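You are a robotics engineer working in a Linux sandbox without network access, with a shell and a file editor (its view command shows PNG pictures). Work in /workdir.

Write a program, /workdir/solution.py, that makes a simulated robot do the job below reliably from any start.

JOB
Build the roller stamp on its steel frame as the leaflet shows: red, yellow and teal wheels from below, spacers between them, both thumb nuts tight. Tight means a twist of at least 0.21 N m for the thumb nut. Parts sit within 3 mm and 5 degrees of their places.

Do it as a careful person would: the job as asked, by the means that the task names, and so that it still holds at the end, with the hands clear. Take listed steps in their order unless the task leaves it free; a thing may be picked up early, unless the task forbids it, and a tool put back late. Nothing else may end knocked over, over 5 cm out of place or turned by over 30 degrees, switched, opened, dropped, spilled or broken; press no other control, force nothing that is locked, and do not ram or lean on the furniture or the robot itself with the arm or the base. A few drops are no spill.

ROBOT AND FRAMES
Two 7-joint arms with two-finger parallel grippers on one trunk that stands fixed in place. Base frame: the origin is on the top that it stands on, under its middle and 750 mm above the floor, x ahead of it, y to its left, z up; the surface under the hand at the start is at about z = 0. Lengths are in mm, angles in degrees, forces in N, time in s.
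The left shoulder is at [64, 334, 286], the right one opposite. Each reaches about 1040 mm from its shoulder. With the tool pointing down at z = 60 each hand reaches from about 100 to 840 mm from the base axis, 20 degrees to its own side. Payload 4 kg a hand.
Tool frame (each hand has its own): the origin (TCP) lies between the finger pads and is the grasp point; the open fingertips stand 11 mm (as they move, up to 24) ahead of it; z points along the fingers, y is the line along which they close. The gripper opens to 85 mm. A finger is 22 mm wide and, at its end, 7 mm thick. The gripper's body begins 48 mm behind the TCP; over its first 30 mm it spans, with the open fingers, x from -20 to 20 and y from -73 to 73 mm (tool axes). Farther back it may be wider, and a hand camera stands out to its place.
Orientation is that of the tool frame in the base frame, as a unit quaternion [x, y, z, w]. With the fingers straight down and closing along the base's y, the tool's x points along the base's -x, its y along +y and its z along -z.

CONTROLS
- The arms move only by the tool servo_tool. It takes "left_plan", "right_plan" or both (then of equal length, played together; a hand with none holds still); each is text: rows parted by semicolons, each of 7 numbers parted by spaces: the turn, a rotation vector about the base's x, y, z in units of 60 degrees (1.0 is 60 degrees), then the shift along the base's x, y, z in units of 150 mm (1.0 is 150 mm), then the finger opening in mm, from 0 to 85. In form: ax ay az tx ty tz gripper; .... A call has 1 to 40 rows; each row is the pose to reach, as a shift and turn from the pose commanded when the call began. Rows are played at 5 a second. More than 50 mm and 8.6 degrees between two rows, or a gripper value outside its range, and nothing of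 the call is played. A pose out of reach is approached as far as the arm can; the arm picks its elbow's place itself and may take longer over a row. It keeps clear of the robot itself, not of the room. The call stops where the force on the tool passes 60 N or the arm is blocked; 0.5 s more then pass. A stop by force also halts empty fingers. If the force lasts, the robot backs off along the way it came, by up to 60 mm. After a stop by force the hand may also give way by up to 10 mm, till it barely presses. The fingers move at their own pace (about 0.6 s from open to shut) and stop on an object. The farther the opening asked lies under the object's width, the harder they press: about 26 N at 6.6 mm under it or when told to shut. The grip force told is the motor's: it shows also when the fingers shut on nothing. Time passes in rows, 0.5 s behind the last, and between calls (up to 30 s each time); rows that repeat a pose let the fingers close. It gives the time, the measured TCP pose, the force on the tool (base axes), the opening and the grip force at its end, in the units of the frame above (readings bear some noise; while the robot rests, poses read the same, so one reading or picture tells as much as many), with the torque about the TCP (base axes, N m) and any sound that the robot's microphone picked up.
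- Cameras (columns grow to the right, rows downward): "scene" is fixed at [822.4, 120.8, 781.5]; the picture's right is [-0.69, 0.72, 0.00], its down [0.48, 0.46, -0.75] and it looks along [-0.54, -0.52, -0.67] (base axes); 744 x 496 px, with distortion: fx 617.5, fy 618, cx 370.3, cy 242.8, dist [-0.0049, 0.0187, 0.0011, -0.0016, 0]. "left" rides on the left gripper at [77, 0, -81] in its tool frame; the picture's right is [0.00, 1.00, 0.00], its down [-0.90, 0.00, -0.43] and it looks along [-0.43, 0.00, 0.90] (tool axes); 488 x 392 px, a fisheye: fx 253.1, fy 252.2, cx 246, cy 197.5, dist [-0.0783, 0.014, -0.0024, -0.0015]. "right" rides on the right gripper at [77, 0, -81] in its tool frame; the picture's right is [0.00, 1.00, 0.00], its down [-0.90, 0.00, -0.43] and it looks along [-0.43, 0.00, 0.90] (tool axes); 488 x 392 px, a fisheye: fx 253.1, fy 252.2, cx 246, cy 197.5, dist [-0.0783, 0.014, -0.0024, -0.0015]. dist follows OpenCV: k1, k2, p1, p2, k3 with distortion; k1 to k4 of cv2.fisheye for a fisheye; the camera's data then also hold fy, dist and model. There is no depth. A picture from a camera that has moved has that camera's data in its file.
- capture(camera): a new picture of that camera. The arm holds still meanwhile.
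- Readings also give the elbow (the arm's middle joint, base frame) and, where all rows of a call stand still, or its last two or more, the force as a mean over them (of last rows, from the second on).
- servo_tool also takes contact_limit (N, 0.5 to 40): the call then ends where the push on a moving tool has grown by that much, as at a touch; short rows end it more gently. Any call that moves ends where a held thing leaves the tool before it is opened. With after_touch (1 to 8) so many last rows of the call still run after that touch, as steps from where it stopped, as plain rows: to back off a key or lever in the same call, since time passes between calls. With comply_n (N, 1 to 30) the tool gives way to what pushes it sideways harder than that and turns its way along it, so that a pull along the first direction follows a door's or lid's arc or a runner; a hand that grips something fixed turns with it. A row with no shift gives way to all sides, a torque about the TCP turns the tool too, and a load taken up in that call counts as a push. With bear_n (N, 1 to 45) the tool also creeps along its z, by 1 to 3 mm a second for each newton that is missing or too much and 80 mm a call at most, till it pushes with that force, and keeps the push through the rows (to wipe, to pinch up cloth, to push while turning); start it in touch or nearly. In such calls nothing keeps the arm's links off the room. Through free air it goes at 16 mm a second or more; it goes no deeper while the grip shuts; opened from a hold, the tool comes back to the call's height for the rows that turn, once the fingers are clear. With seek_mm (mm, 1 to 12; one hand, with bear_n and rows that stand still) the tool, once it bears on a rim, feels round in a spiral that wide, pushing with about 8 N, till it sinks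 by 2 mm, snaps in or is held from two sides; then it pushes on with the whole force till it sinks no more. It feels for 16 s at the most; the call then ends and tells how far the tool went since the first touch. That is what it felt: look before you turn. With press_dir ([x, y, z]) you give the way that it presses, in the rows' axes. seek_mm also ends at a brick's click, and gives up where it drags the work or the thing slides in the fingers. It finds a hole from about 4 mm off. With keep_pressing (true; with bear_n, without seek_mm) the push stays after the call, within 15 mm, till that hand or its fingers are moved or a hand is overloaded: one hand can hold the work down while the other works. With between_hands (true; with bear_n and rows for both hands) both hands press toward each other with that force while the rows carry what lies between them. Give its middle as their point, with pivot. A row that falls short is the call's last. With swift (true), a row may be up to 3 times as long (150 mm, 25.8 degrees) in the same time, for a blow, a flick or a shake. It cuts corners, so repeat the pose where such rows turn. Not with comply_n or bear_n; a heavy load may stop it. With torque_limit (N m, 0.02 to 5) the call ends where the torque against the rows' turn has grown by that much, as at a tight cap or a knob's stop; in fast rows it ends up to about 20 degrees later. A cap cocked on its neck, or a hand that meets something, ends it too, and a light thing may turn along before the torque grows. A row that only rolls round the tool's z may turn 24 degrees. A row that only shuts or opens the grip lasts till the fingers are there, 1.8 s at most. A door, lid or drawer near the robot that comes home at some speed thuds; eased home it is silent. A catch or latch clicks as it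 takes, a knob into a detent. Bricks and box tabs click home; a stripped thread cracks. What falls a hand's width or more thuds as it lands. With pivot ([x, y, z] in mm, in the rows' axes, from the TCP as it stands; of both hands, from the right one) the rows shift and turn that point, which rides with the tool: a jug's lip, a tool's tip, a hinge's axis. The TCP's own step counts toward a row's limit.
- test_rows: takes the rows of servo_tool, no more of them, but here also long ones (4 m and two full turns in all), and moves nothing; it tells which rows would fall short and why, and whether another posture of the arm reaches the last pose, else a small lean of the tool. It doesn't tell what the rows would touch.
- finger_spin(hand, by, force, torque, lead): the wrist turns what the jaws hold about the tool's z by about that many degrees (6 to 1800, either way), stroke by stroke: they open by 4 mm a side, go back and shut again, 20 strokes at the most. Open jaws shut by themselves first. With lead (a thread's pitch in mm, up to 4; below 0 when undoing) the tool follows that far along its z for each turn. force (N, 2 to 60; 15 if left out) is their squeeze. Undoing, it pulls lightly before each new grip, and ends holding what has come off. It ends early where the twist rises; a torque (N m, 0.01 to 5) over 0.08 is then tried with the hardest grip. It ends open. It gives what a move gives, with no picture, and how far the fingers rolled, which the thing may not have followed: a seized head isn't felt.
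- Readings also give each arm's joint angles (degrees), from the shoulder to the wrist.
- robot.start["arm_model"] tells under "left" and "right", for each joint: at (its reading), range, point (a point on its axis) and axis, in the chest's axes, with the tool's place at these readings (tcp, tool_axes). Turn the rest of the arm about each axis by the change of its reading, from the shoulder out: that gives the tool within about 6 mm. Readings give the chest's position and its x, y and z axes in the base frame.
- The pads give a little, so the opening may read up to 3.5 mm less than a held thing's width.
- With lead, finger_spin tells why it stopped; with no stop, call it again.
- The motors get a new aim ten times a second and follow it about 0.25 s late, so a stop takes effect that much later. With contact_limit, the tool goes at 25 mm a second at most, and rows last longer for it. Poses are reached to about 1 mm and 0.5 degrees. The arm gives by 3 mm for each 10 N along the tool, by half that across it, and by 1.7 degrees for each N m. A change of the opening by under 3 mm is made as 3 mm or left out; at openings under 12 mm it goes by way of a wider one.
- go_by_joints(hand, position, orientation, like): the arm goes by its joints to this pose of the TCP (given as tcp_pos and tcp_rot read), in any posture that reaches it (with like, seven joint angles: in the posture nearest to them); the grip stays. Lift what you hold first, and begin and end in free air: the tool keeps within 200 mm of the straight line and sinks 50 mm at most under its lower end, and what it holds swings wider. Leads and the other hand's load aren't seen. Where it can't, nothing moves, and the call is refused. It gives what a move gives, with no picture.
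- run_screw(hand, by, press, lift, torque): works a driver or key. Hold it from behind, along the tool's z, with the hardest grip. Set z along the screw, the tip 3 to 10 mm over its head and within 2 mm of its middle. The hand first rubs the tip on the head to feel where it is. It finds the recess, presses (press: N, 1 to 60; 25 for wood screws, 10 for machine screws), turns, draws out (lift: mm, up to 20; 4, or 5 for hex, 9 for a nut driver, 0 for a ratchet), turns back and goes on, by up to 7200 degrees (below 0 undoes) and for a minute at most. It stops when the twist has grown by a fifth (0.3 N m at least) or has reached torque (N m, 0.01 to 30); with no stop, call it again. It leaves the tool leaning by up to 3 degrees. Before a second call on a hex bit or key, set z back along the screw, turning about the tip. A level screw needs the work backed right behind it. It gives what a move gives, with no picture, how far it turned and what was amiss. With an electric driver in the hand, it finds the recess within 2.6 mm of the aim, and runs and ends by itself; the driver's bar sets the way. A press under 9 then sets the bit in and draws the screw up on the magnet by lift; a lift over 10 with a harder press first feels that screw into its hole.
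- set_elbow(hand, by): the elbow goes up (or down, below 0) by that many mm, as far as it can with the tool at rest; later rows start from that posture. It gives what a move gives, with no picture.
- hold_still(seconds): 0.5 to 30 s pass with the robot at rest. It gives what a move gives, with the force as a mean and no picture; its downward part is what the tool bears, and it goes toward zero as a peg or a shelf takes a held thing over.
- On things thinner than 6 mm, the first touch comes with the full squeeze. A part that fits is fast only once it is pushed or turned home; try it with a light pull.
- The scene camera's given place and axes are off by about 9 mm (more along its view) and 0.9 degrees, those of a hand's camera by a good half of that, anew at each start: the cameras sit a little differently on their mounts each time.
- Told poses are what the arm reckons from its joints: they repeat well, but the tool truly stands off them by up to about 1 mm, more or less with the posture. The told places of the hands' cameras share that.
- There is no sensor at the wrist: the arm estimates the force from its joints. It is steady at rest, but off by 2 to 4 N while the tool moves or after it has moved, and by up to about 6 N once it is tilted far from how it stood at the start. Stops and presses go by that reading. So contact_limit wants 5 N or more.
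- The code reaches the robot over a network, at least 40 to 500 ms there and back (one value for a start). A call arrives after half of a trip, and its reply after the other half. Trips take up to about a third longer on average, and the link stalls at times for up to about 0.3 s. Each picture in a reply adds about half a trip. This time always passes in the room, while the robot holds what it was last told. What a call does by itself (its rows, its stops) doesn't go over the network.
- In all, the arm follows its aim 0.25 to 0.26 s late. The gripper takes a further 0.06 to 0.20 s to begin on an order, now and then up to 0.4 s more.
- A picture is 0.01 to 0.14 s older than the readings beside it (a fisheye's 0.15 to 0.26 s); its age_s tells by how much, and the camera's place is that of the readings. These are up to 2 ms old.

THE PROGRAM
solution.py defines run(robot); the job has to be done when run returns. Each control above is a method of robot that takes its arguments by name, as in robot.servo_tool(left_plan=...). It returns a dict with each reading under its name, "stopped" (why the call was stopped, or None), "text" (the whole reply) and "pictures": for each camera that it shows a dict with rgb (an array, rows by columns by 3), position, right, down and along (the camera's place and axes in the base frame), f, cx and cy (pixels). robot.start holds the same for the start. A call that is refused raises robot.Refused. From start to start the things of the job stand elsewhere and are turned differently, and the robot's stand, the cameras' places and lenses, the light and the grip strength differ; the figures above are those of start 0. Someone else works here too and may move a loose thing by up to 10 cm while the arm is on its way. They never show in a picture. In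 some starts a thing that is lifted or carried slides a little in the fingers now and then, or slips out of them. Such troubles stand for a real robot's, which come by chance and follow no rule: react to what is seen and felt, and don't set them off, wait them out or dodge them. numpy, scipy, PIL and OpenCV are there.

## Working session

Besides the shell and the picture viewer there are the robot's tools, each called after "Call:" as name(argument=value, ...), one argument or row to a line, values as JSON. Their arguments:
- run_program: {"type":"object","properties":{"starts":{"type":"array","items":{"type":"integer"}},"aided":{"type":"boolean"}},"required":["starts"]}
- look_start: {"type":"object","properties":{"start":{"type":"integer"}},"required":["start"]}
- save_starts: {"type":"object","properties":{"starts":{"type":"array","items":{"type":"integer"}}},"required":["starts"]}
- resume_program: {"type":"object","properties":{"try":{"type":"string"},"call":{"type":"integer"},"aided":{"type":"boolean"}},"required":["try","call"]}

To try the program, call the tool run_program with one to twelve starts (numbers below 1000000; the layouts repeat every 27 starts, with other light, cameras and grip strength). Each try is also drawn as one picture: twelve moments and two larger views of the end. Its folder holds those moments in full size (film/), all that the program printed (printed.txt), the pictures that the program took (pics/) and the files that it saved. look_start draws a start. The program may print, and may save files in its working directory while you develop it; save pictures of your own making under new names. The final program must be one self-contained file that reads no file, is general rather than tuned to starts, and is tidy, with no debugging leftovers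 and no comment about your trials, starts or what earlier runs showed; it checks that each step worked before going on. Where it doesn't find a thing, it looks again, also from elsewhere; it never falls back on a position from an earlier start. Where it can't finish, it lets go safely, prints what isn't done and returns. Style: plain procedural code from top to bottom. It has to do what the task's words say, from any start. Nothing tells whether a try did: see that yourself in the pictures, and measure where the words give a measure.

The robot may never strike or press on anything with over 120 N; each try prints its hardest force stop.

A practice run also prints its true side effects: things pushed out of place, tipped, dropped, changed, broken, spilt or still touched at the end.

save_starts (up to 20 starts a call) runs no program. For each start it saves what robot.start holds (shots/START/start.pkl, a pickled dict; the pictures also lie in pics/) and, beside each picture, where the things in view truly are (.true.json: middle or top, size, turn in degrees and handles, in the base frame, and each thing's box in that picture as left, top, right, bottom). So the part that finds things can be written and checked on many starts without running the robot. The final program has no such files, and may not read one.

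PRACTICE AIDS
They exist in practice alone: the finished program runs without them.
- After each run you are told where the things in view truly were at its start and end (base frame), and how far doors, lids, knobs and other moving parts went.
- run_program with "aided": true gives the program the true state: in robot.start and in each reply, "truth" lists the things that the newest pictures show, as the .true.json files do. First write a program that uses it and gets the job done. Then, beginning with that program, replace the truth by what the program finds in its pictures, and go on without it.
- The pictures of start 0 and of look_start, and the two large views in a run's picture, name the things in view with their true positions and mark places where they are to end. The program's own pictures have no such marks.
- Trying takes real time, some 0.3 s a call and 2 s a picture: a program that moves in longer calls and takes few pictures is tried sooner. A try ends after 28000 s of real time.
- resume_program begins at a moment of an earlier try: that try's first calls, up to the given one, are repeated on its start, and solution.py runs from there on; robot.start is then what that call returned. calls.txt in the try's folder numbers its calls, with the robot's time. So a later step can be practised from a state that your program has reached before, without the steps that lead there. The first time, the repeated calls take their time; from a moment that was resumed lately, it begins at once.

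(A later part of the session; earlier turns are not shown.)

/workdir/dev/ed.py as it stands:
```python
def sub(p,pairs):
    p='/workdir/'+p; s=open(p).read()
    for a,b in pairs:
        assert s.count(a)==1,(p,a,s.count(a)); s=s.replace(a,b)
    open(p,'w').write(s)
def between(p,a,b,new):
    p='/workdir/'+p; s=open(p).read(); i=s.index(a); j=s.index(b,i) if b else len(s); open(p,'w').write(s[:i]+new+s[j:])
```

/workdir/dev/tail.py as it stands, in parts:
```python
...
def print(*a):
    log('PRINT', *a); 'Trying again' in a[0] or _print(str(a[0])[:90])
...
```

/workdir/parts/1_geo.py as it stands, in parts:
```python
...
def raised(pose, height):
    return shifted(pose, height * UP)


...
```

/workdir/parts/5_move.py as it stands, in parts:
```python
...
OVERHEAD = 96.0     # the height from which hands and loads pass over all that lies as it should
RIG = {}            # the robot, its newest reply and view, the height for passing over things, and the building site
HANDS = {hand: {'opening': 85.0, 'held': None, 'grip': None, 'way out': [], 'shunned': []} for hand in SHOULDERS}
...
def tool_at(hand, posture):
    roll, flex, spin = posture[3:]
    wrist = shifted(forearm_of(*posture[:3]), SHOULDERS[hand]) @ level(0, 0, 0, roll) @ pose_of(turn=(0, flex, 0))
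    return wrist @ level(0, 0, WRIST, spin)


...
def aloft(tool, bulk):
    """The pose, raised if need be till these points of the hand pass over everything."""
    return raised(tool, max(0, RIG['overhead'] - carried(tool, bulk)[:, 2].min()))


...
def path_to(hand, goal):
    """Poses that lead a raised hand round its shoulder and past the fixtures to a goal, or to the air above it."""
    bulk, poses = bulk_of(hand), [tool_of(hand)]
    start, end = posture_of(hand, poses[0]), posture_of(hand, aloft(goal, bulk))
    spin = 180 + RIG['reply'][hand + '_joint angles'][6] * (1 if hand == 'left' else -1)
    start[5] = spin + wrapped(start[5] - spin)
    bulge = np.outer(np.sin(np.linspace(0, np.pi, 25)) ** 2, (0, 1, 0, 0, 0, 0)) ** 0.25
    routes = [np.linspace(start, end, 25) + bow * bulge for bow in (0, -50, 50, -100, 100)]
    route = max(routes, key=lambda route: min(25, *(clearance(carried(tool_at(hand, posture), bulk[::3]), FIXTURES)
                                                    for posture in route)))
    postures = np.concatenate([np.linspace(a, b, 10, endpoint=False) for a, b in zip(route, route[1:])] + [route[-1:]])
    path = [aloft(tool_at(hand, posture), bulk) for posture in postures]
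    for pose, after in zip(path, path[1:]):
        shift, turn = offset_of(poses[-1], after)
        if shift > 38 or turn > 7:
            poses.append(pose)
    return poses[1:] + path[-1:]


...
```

```bash
cd /workdir; cp -r parts dev/old/parts_044; python3 - <<'E'
exec(open('/workdir/dev/ed.py').read())
sub('parts/5_move.py',[("""    path = [aloft(tool_at(hand, posture), bulk) for posture in postures]
""","""    arch = SAG * (HANDS[hand]['held'] is not None) * np.sin(np.linspace(0, np.pi, len(postures))) ** 0.4
    path = [raised(aloft(tool_at(hand, posture), bulk), lift) for posture, lift in zip(postures, arch)]
"""),("""RIG = {}            # the robot""","""SAG = 35.0          # a load travels this much higher, as it may slide down or tilt between the fingers on its way
RIG = {}            # the robot""")])
E
python3 -c "
import numpy as np
print((np.sin(np.linspace(0,np.pi,241))**0.4)[[0,1,5,12,24,48,120,239,240]])"; cat dev/mk; cat parts/1_geo.py; sed -n 140,300p parts/6_plan.py
```

```text
[0.00000000e+00 1.76510478e-01 3.35922745e-01 4.76138146e-01
 6.25162538e-01 8.08513869e-01 1.00000000e+00 1.76510478e-01
 4.31722159e-07]
#!/bin/bash
cd /workdir; cat parts/*.py > solution.py
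[ "$1" = final ] || cat dev/tail.py >> solution.py
[ "$1" = fast ] && echo "tighten_nuts = lambda *a: True" >> solution.py
[ "$1" = chaos ] && echo "tighten_nuts = lambda *a: True; _CHAOS = ${2:-{'*': 1.0, 'where': [0.4, 0.25, 0.2, 0.15]\}}" >> solution.py
python3 -m pyflakes solution.py 2>/dev/null | grep -v redefinition; python3 -c "import ast;ast.parse(open('/workdir/solution.py').read())"; cat parts/*.py | awk 'length>120{print "long line", NR, length}'
"""Builds the roller stamp: red, yellow and teal wheels with spacers between them on the axle, the ink
roller, the handle, the cheek plate and two thumb nuts. Lengths are in mm and angles in degrees."""
from collections import Counter
from contextlib import suppress
from functools import lru_cache
from itertools import takewhile

import cv2
import numpy as np
from scipy.ndimage import binary_fill_holes
from scipy.spatial.transform import Rotation

UP = np.array([0.0, 0.0, 1.0])


# ---------------------------------------------------------------- poses, as 4 x 4 matrices

def pose_of(place=(0, 0, 0), turn=(0, 0, 0)):
    pose = np.eye(4)
    pose[:3, :3] = cv2.Rodrigues(np.radians(np.array(turn, float)))[0]
    pose[:3, 3] = place
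    return pose


def level(x, y, z, yaw=0.0):
    return pose_of((x, y, z), (0, 0, yaw))


def shifted(pose, by):
    moved = pose.copy()
    moved[:3, 3] += by
    return moved


def raised(pose, height):
    return shifted(pose, height * UP)


def turned(pose, turn):
    """The pose turned where it stands, by a rotation vector in the base's axes."""
    moved = pose_of(turn=turn) @ pose
    moved[:3, 3] = pose[:3, 3]
    return moved


def inverse(pose):
    return np.linalg.inv(pose)


def carried(pose, points):
    return np.asarray(points, float) @ pose[:3, :3].T + pose[:3, 3]


def turn_between(first, second):
    return Rotation.from_matrix(second[:3, :3] @ first[:3, :3].T).as_rotvec(degrees=True)


def offset_of(first, second):
    """How far two poses are apart, and by how much they are turned against each other."""
    return np.linalg.norm(second[:3, 3] - first[:3, 3]), np.linalg.norm(turn_between(first, second))


def turn_onto(first, second):
    """The smallest turn that brings one direction onto another."""
    axis = np.cross(first, second)
    return unit(axis) * np.degrees(np.arctan2(np.linalg.norm(axis), np.dot(first, second)))


def heading(angle):
    return np.array([np.cos(np.radians(angle)), np.sin(np.radians(angle)), 0])


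def wrapped(angle):
    return (angle + 180) % 360 - 180


def unit(vectors):
    return vectors / (np.linalg.norm(vectors, axis=-1, keepdims=True) + 1e-12)


def apart(first, second):
    return np.linalg.norm(first[:2, 3] - second[:2, 3])


def grid(*axes):
    return np.stack(np.meshgrid(*axes, indexing='ij'), -1).reshape(-1, len(axes)).astype(float)


def circle(radius, z=0.0, count=16):
    return np.array([radius * heading(angle) + z * UP for angle in np.arange(count) * 360 / count])


# ---------------------------------------------------------------- solids

def box(middle, half):
    return {'round': False, 'pose': pose_of(middle), 'half': np.array(half, float)}


def rod(middle, radius, half, turn=(0, 0, 0)):
    return {'round': True, 'pose': pose_of(middle, turn), 'half': np.array([radius, radius, half], float)}


def placed(solids, pose):
    return [dict(solid, pose=pose @ solid['pose']) for solid in solids]


def local_to(solid, points):
    return (points - solid['pose'][:3, 3]) @ solid['pose'][:3, :3]


def distances(points, solids):
    """The distance of each point from the solids; below 0 where it is inside one."""
    least = np.full(len(points), 60.0)
    for solid in solids:
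        local = np.abs(local_to(solid, points))
        if solid['round']:
            local[:, :2] = np.hypot(local[:, :1], local[:, 1:2]) * [1, 0] - [0, 1e3]
        out = local - solid['half']
        least = np.minimum(least, np.linalg.norm(np.maximum(out, 0), axis=1) + np.minimum(out.max(1), 0))
    return least


def clearance(points, solids):
    """The least of these distances."""
    least, low, high = 60.0, points.min(0, initial=1e4), points.max(0, initial=-1e4)
    for solid in solids:
        middle, reach = solid['pose'][:3, 3], np.abs(solid['pose'][:3, :3]) @ solid['half']
        if max((low - middle - reach).max(), (middle - reach - high).max()) < max(least, 0):
            least = min(least, distances(points, [solid]).min())
    return least


def hidden(points, eye, solids, shrink=0.15):
    """Which points have one of the solids between them and the eye."""
    if len(points) == 0 or not solids:
        return np.zeros(len(points), bool)
    poses, half = np.array([s['pose'] for s in solids]), np.array([s['half'] for s in solids]) - shrink
    sights, middles = unit(points - eye), poses[:, :3, 3] - eye
    near = np.max(middles @ sights.T, 1) ** 2 > np.sum(middles ** 2 - half ** 2, 1)
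    poses, half, rounds = poses[near], half[near, None], np.array([s['round'] for s in solids])[near, None]
    start = (points - poses[:, None, :3, 3]) @ poses[:, :3, :3]
    way = (eye - points) @ poses[:, :3, :3] + 1e-9
    first, second = (-half - start) / way, (half - start) / way
    enter, leave = np.minimum(first, second), np.maximum(first, second)
    (x, y), (dx, dy) = start.transpose(2, 0, 1)[:2], way.transpose(2, 0, 1)[:2]
    a, b = dx * dx + dy * dy, x * dx + y * dy
    root = np.sqrt(np.maximum(b * b - a * (x * x + y * y - half[..., 0] ** 2), 0))
    enters = np.maximum(np.where(rounds, (-b - root) / a, np.maximum(enter[..., 0], enter[..., 1])), enter[..., 2])
    leaves = np.minimum(np.where(rounds, (-b + root) / a, np.minimum(leave[..., 0], leave[..., 1])), leave[..., 2])
    return np.any(np.maximum(enters, 0) < np.minimum(leaves, 1), 0)


def skin_of(solid, step=7.0):
    """Points on the surface of a solid."""
    spans = [np.linspace(-half, half, int(2 * half / step) + 2) for half in solid['half']]
    if solid['round']:
        radius = solid['half'][0]
        points = np.concatenate([circle(radius, z, int(6.3 * radius / step) + 4) for z in spans[2]])
    else:
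        points = grid(*spans)
        points = points[np.any(np.abs(points) > solid['half'] - 1e-6, 1)]
    return carried(solid['pose'], points)


            cost, end = cheapest(lambda twin: cost_to_place(pick['hand'], pick['grip'], part, twin, most), goal, part)
            best = min(best, dict(pick, goal=end, cost=pick['cost'] + cost), key=lambda move: move['cost'])
    return best if best['cost'] < np.inf else None


def workroom():
    return placed(WORKROOM, RIG['site']) if 'site' in RIG else []


def awkwardness(pose):
    """How far a place is off the middle of the bench or too close to the right arm's column."""
    return abs(pose[0, 3] - 270) / 6 + max(0, 290 - np.hypot(*(pose[:2, 3] - SHOULDERS['right'][:2]))) / 2


def free_spots(part, way):
    """Poses in which a part rests in this way on free, even ground: the best ones, then a choice of the others."""
    shape, spots = form_of(part), []
    solids = solids_of(*all_but(part)) + workroom() + FIXTURES
    yaws = [0] if shape['round'] and abs(way['pose'][2, 2]) > 0.5 else range(0, 360, 30)
    for x, y, yaw in grid(np.arange(150, 370, 24), np.arange(-760, 40, 24), yaws):
        pose = level(x, y, 0, yaw) @ way['pose']
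        skin = carried(pose, shape['skin'][::3])
        on_board = any(covers(board['pose'], skin, -5).all() for board in BOARDS)
        even = on_board or not any(covers(board['pose'], skin, 8).any() for board in BOARDS)
        if even and np.all(skin[:, :2] < BENCH[1] - (30, 40)):
            room = clearance(skin + on_board * BOARD_TOP * UP, solids)
            if room > 16:
                cost = apart(pose, part['pose']) / 8 - min(room, 50) + awkwardness(pose)
                spots.append((cost, raised(pose, on_board * BOARD_TOP)))
    spots = [pose for _, pose in sorted(spots, key=lambda spot: spot[0])]
    return spots[:70] + spots[70::len(spots) // 80 + 1]


def move_home(part, pose, seat):
    """The best move of a part from this pose onto its post, with a grip that is sure enough for that; or None."""
    picks = takewhile(lambda pick: pick['grip']['cost'] <= 2, ways_to_pick(part, pose))
    return best_move(part, picks, seat, 15)


def move_to_spot(part, picks, spots, count, onward=lambda spot: {'cost': 0}):
    """The best of the first so many moves to one of the spots, together with the move onward from there; or None."""
    moves = []
    for spot in spots if picks else ():
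        move = best_move(part, picks, spot, 1)
        after = move and onward(spot)
        if after:
            moves.append(dict(move, cost=move['cost'] + after['cost'] + 0.02 * len(moves)))
        if len(moves) == count:
            break
    return min(moves, key=lambda move: move['cost'], default=None)


def move_aside(part, picks, seat=None):
    """A move that stands a part where it gets to its seat, or lays it where it can be stood up, or into the open."""
    standing, *lying = (free_spots(part, way) for way in form_of(part)['rests'])

    def home_from(spot):
        return move_home(part, spot, seat) if seat is not None else {'cost': 0}

    def upright_from(spot):
        return move_to_spot(part, list(ways_to_pick(part, spot)), standing[:40], 10)

    moves = [move_to_spot(part, picks, standing, 16, home_from)]
    if lying and (moves[0] is None or moves[0]['cost'] > 5.5):
        moves.append(move_to_spot(part, picks, lying[0], 12, upright_from))
    for spots in (standing, *lying) if not any(moves) else ():
        moves.append(move_to_spot(part, picks, [spot for spot in spots if apart(spot, part['pose']) > 60], 4))
    return min(filter(None, moves), key=lambda move: move['cost'], default=None)


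def push_aside(part):
    """A hand and the poses between which its shut fingers slide a part farther into the open; or None."""
    skin, others = skin_at(part), solids_of(*all_but(part))
    walls, options = others + FIXTURES + solids_of(*BOARDS) * int(skin[:, 2].min() < 5), []
    gap = min(3, clearance(skin, walls) - 2)
    for length, angle in grid((35, 60, 100), np.arange(0, 360, 10)):
        swept = skin + np.linspace(0, length, 12)[:, None, None] * heading(angle)
        end = shifted(part['pose'], length * heading(angle))
        if clearance(swept.reshape(-1, 3), walls) > gap and np.all(end[:2, 3] < BENCH[1] - 35):
            room = np.minimum(distances(swept[-1], walls), 35).mean()
            options.append((length / 30 + awkwardness(end) / 4 - room, length, angle))
    for _, length, angle in sorted(options):
        line = level(*skin[:, :2].mean(0), 0, angle)
        x, y, z = carried(inverse(line), skin).T
        rear = x[np.abs(y) < 12].min()
        behind = line @ pose_of((rear, 0, max(0, z[(np.abs(y) < 12) & (x < rear + 14)].min())))
        for push in sorted(PUSHES, key=lambda push: push['cost']):
            start = behind @ push['pose']
            path = [shifted(start, s * heading(angle)) for s in np.linspace(0, length + 10, 8)]
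            free = all(room_at(raised(tool, up), 0, others) > 2 for up in (0, 25, 50) for tool in path)
            for hand in ('right', 'left') if free and room_at(start, 0, solids_of(part)) > 1 else ():
                if all(ease_of(hand, tool) > 0.1 for tool in (raised(start, 25), start, path[-1])):
                    return hand, start, path[-1]
    return None


def in_the_way(site):
    room = placed(WORKROOM, site)
    return [thing for thing in all_but(*known('frame'), *known('rails')) if clearance(skin_at(thing), room) < 0]


def workable(site):
    """Whether the frame would stand on the bare table and in easy reach of the right hand at this pose."""
    base = carried(site, grid(np.linspace(-72, 72, 9), (-24, 24), (0,)))
    on_table = site[0, 3] < BENCH[1, 0] - 50 and not any(covers(board['pose'], base, 9).any() for board in BOARDS)
    return on_table and ease_of('right', down(carried(site, (AXLE, 0, 30)), 180)) > 0.35


def choose_site():
    """Where to build: in reach of both hands, with few things to clear away."""
    options = []
    for x, y, yaw in grid(np.arange(325, 366, 10), np.arange(-420, -279, 7), np.arange(60, 121, 10)):
        site = level(x, y, 0, yaw)
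        if workable(site):
            blockers = sum(30 if thing['kind'] in GRIPS else 500 for thing in in_the_way(site))
            options.append((blockers + abs(x - 325) + abs(y + 340) / 2 + abs(yaw - 90) * 1.2, len(options), site))
    if not options:
        raise Trouble('there is no room to build')
    return min(options)[2]


def move_from(nut):
    """A move of the right hand that slides the stamp sideways from a nut which lies close to it; or None."""
    frame = known('frame')[0]
    side = np.sign(carried(inverse(frame['pose']), nut['pose'][:3, 3])[1])
    site = frame['pose'] @ pose_of((0, -35 * side, 0))
    if clearance(skin_at(nut), solids_of(frame)) > 25 or not workable(site) \
            or clearance(skin_at(frame, site), solids_of(*all_but(frame, nut))) < 5:
        return None
    picks = [{'hand': 'right', 'grip': grip, 'start': frame['pose'], 'goal': site,
              'cost': grip['cost'] + cost_to_pick('right', grip, frame, frame['pose'])} for grip in SLIDES]
    return min((pick for pick in picks if pick['cost'] < np.inf), key=lambda pick: pick['cost'], default=None)
```

```bash
cd /workdir; python3 - <<'E'
exec(open('/workdir/dev/ed.py').read())
sub('parts/5_move.py',[("""    arch = SAG * (HANDS[hand]['held'] is not None) * np.sin(np.linspace(0, np.pi, len(postures))) ** 0.4
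""","""    sag = SAGS.get((HANDS[hand]['held'] or {}).get('kind'), 0)
    arch = sag * np.sin(np.linspace(0, np.pi, len(postures))) ** 0.4
"""),("""SAG = 35.0          # a load travels this much higher, as it may slide down or tilt between the fingers on its way
""","""SAGS = {'cheek plate': 35, 'handle': 12}        # long loads travel this much higher, as they may tilt in the fingers
""")])
E
dev/mk; cat parts/2_shapes.py
```

```text
# ---------------------------------------------------------------- the parts of the kit

AXLE, PIN, DOWEL, STUD = -54.0, -13.5, 26.0, 58.0     # places of the posts along the frame
POST_TOPS = {AXLE: 78.0, PIN: 66.0, DOWEL: 27.5, STUD: 78.0}
BOARD_TOP, RAIL_TOP = 8.0, 17.0
ON_ITS_SIDE, UPSIDE_DOWN = (90, 0, 0), (180, 0, 0)
SPINS = [level(0, 0, 0, yaw) for yaw in range(0, 360, 15)]
GREYS, WOOD = (-80, 280), (15, 45, 0.18, 0.6)

# The leaflet's steps: the part, its middle along and above the frame, and the top of the post that it meets first.
STEPS = [('red wheel', AXLE, 11, 78), ('spacer', AXLE, 21.5, 78), ('yellow wheel', AXLE, 32, 78),
         ('spacer', AXLE, 42.5, 78), ('teal wheel', AXLE, 53, 78), ('ink roller', PIN, 31.5, 66),
         ('handle', (DOWEL + STUD) / 2, 32.25, 78), ('cheek plate', 0, 62.5, 78),
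         ('thumb nut', STUD, 80, 78), ('thumb nut', AXLE, 80, 78)]
NUT_HOME = 72.3     # the middle of a nut that is screwed down
PITCH = 1.25        # of the nuts' thread
TWISTS = (0.36, 0.31, 0.27)     # N m to ask for on a nut: the next one whenever the fingers slip on it
KIT = ['red wheel', 'yellow wheel', 'teal wheel', 'blue wheel', 'ink roller', 'cheek plate', 'frame', 'handle',
       'thumb nut', 'thumb nut', 'spacer', 'spacer']


def circle_edge(x, z, radius, facing, rim=False):
    """Rows of point, tangent and the normals of the two faces that meet there."""
    out = circle(1, count=int(max(20, 2.6 * radius)))
    face = np.tile(facing * UP, (len(out), 1))
    return np.stack([out * radius + (x, 0, z), np.cross(UP, out), face, out if rim else face], 1)


def box_edges(solid):
    edges, half, axes = [], solid['half'], np.eye(3)
    for k in np.flatnonzero(half >= 5):
        i, j = (k + 1) % 3, (k + 2) % 3
        for a, b, s in grid((-1, 1), (-1, 1), np.linspace(2 - half[k], half[k] - 2, int(min(half[k] / 1.5, 45)))):
            point = solid['pose'][:3, 3] + s * axes[k] + a * half[i] * axes[i] + b * half[j] * axes[j]
            edges.append([point, axes[k], a * axes[i], b * axes[j]])
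    return np.array(edges)


def outline(half=None, circles=()):
    """A face's outline from above: complex points and the squares of their tangents."""
    points, tangents = [], []
    for x, radius in circles:
        out = np.exp(2j * np.pi * np.linspace(0, 1, int(8 * max(radius, 8)), endpoint=False))
        points.append(x + radius * out)
        tangents.append(-out ** 2)
    for along, across, way in ((*half, 1), (*half[::-1], 1j)) if half else ():
        points.append(way * (grid(np.arange(-along, along, 0.8), (-across, across)) @ [1, 1j]))
        tangents.append(np.full(len(points[-1]), way ** 2))
    return np.concatenate(points), np.concatenate(tangents)


def rest(middle, face=None, lines=None, turns=(0,), turn=(0, 0, 0)):
    """A way to lie: heights of the origin and of a face with a clear outline, and the yaws with the same outline."""
    return {'pose': pose_of((0, 0, middle), turn), 'face': face, 'outline': lines, 'turns': turns}


def form(solids, circles=(), spots=np.zeros((0, 3)), colour=(0, 0, 0, 0), rests=(), twins=(np.eye(4),)):
    """Solids and edges of a part, spots with their range of hue and saturation, and the turns that keep its look."""
    skin = np.concatenate([skin_of(solid) for solid in solids])
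    return {'solids': solids, 'spots': spots, 'colours': np.tile(colour, (len(spots), 1)), 'rests': rests,
            'edges': np.concatenate([box_edges(s) for s in solids if not s['round']] + list(circles)),
            'skin': skin, 'size': np.abs(skin).max(), 'twins': twins, 'round': len(twins) > 2, 'shade': (0, 99),
            'core': np.concatenate([skin_of(dict(s, half=s['half'] - 2.4)) for s in solids if s['half'][0] > 4])}


def ring_form(radius, half, marks, coloured, colour, hub=0.0):
    """A round part with circles marked on its faces, the last of which is a hub if it stands out."""
    solids = [rod((0, 0, 0), radius, half - hub)] + [rod((0, 0, 0), marks[-1], half)] * bool(hub)
    circles = [circle_edge(0, s * half, r, s) for r in marks for s in (1, -1)]
    circles += [circle_edge(0, s * (half - hub), radius, s, True) for s in (1, -1)]
    spots = [circle(coloured, s * (half - hub)) for s in (1, -1)]
    rests = [rest(half, 2 * half, outline(circles=[(0, r) for r in (*marks, radius)]))]
    if half > radius:
        spots += [circle(radius, s * half / 2) for s in (1, -1)]
    rests.append(rest(radius, radius, outline((radius, half - hub)) if half > radius else None, turn=ON_ITS_SIDE))
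    twins = SPINS + [pose_of(turn=UPSIDE_DOWN) @ spin for spin in SPINS]
    return form(solids, circles, np.concatenate(spots), colour, rests, twins)


def nut_form():
    """A thumb nut: its head, and under it the collar in which the thread begins."""
    circles = [circle_edge(0, *edge) for edge in ((7, 14.7, 1, True), (-2, 14.7, -1, True), (-7, 8, -1, True),
                                                  (7, 3.9, 1), (-7, 3.9, -1))]
    rests = [rest(7, 14, outline(circles=[(0, 3.9), (0, 14.7)])), rest(14.7, turn=ON_ITS_SIDE),
             rest(7, 9, outline(circles=[(0, 14.7)]), turn=UPSIDE_DOWN)]
    return form([rod((0, 0, 2.5), 14.7, 4.5), rod((0, 0, -4.5), 8, 2.5)], circles,
                np.concatenate([circle(9.5, 7), circle(11.5, -2)]), (33, 70, 0.2, 1), rests, SPINS)


def frame_form():
    posts = [rod((x, 0, (top + 4) / 2), 3.85, (top - 6) / 2) for x, top in POST_TOPS.items()]
    circles = [circle_edge(x, z, r, 1) for x, top in POST_TOPS.items() for z, r in ((5, 3.9), (top, 2.9))]
    return form([box((0, 0, 2.5), (71.6, 23.5, 2.5))] + posts, circles, grid(np.linspace(-64, 64, 9), (-15, 15), (5,)),
                (*GREYS, 0, 0.22), [rest(0, 5, outline((71.6, 23.5)), (0, 180))])


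def handle_form():
    grip = [rod((x, 0, 0), radius, half, (0, 90, 0))
            for x, radius, half in ((39, 8.4, 7), (52, 10.6, 6), (78, 12.7, 20), (103, 10.5, 6))]
    circles = [circle_edge(x, s * 27.25, 4.75, s) for x in (-16, 16) for s in (1, -1)]
    spots = [grid((-26, 0, 26), (-8, 8), (-27.25, 27.25)), grid((-20, 0, 20), (-14, 14), (-14, 14))]
    spots += [circle(12.7, x, 8)[:, ::-1] for x in (64, 74, 84, 94)]
    return form([box((0, 0, 0), (32, 14, 27.25))] + grip, circles, np.concatenate(spots), (12, 48, 0.17, 0.8),
                [rest(27.25, 54.5, outline((32, 14), [(-16, 4.75), (16, 4.75)]), (0, 180)),
                 rest(14, 28, outline((32, 27.25)), (0, 180), ON_ITS_SIDE)], [np.eye(4), pose_of(turn=UPSIDE_DOWN)])


def plate_form():
    circles = [circle_edge(x, s * 3, 4.85, s) for x in (AXLE, PIN, STUD) for s in (1, -1)]
    return form([box((0, 0, 0), (72, 24, 3))], circles, grid((-66, -34, 4, 22, 40), (-12, 0, 12), (-3, 3)),
                (*GREYS, 0, 0.26), [rest(3, 6, outline((72, 24)), (0, 180))])


FORMS = {
    'frame': frame_form(),
    'red wheel': ring_form(26, 6, (4.2, 24.7), 8, (-18, 14, 0.25, 1)),
    'yellow wheel': ring_form(26, 6, (4.2, 24.7), 8, (37, 62, 0.3, 1)),
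    'teal wheel': ring_form(26, 6, (4.2, 24.7), 8, (155, 200, 0.2, 1)),
    'blue wheel': ring_form(26, 6, (4.2, 24.7), 8, (208, 240, 0.22, 1)),
    'spacer': ring_form(12, 4.5, (4.1,), 8, (*GREYS, 0, 0.24)),
    'ink roller': ring_form(13.85, 26.5, (4.2, 8.3), 11.3, (230, 280, 0.25, 1), 1.0),
    'handle': handle_form(),
    'cheek plate': plate_form(),
    'thumb nut': nut_form(),
    'board': form([box((0, 0, 0), (105, 135, 4))]),
    'rails': form([box((x, 0, -7.5), (5, 38, 4.5)) for x in (-45, 45)]),
}
FORMS['spacer']['shade'], FORMS['cheek plate']['shade'] = (1.12, 99), (0, 0.8)      # against the brightness around


def assembly_form(steps):
    """The form of the frame with the parts of these steps on it."""
    whole = frame_form()
    for kind, along, height, _ in steps:
        part, place = FORMS[kind], np.array([along, 0, height])
        whole['solids'] += placed(part['solids'], pose_of(place))
        whole['edges'] = np.concatenate([whole['edges'], part['edges'] + np.outer((1, 0, 0, 0), place)])
        for key, shift in (('skin', place), ('spots', place), ('colours', 0)):
            whole[key] = np.concatenate([whole[key], part[key] + shift])
        if kind == 'cheek plate':
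            whole['rests'][0]['face'] = height + 3
    return whole


# ---------------------------------------------------------------- the robot and its table

SHOULDERS = {'left': np.array([60.0, 330.0, 286.0]), 'right': np.array([60.0, -330.0, 286.0])}
UPPER_ARM, FOREARM, WRIST = 420.8, 314.3, 309.4
CAMERA = (77, 0, -81)       # in the tool's axes
COLUMNS = [rod((60, y, 170), 47, 170) for y in (330, -330)] + [rod((0, 0, 30), 56, 30), rod((0, 0, 400), 45, 400)]
FIXTURES = COLUMNS + placed([box((0, 0, 0), (50, 260, 150))], pose_of((-85, -640, 109), (0, -29, 0)))   # the leaflet
RIGHT_ELBOW_ROOM = [rod((60, -335, 430), 56, 90)]       # where the left hand would meet the right upper arm
BENCH = np.array([[20.0, -860.0], [425.0, 90.0]])       # the part of the table that both hands can look over


def finger_reach(opening):
    """How far the fingertips stand ahead of the TCP."""
    return np.sqrt(57.15 ** 2 - (opening / 2 - 6.2) ** 2) - 33.15


def gripper_solids(opening):
    tip, side = finger_reach(opening), opening / 2
    solids = [box((0, 0, -70), (21, 34, 22))]
    for s in (-1, 1):
        solids += [box((0, s * (side + 4), tip - 19), (11, 4, 19)), box((0, s * (side + 9), tip - 24), (9, 5, 12)),
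                   box((0, s * (side + 13), tip - 36), (14, 7, 10)),
                   box((0, s * (side + 16), tip - 48), (19.5, 15, 9)),
                   box((0, s * (side / 4 + 38), -66), (19.5, 21, 26))]
    return solids


@lru_cache(None)
def hand_skin(opening):
    """Points all over the gripper, its camera and the wrist, in the tool's axes."""
    behind = [box((62, 0, -93), (36, 22, 22)), rod((0, 0, -125), 43, 35), rod((0, 0, -240), 48, 80)]
    return np.concatenate([skin_of(solid) for solid in gripper_solids(opening)] + [skin_of(s, 12) for s in behind])
```

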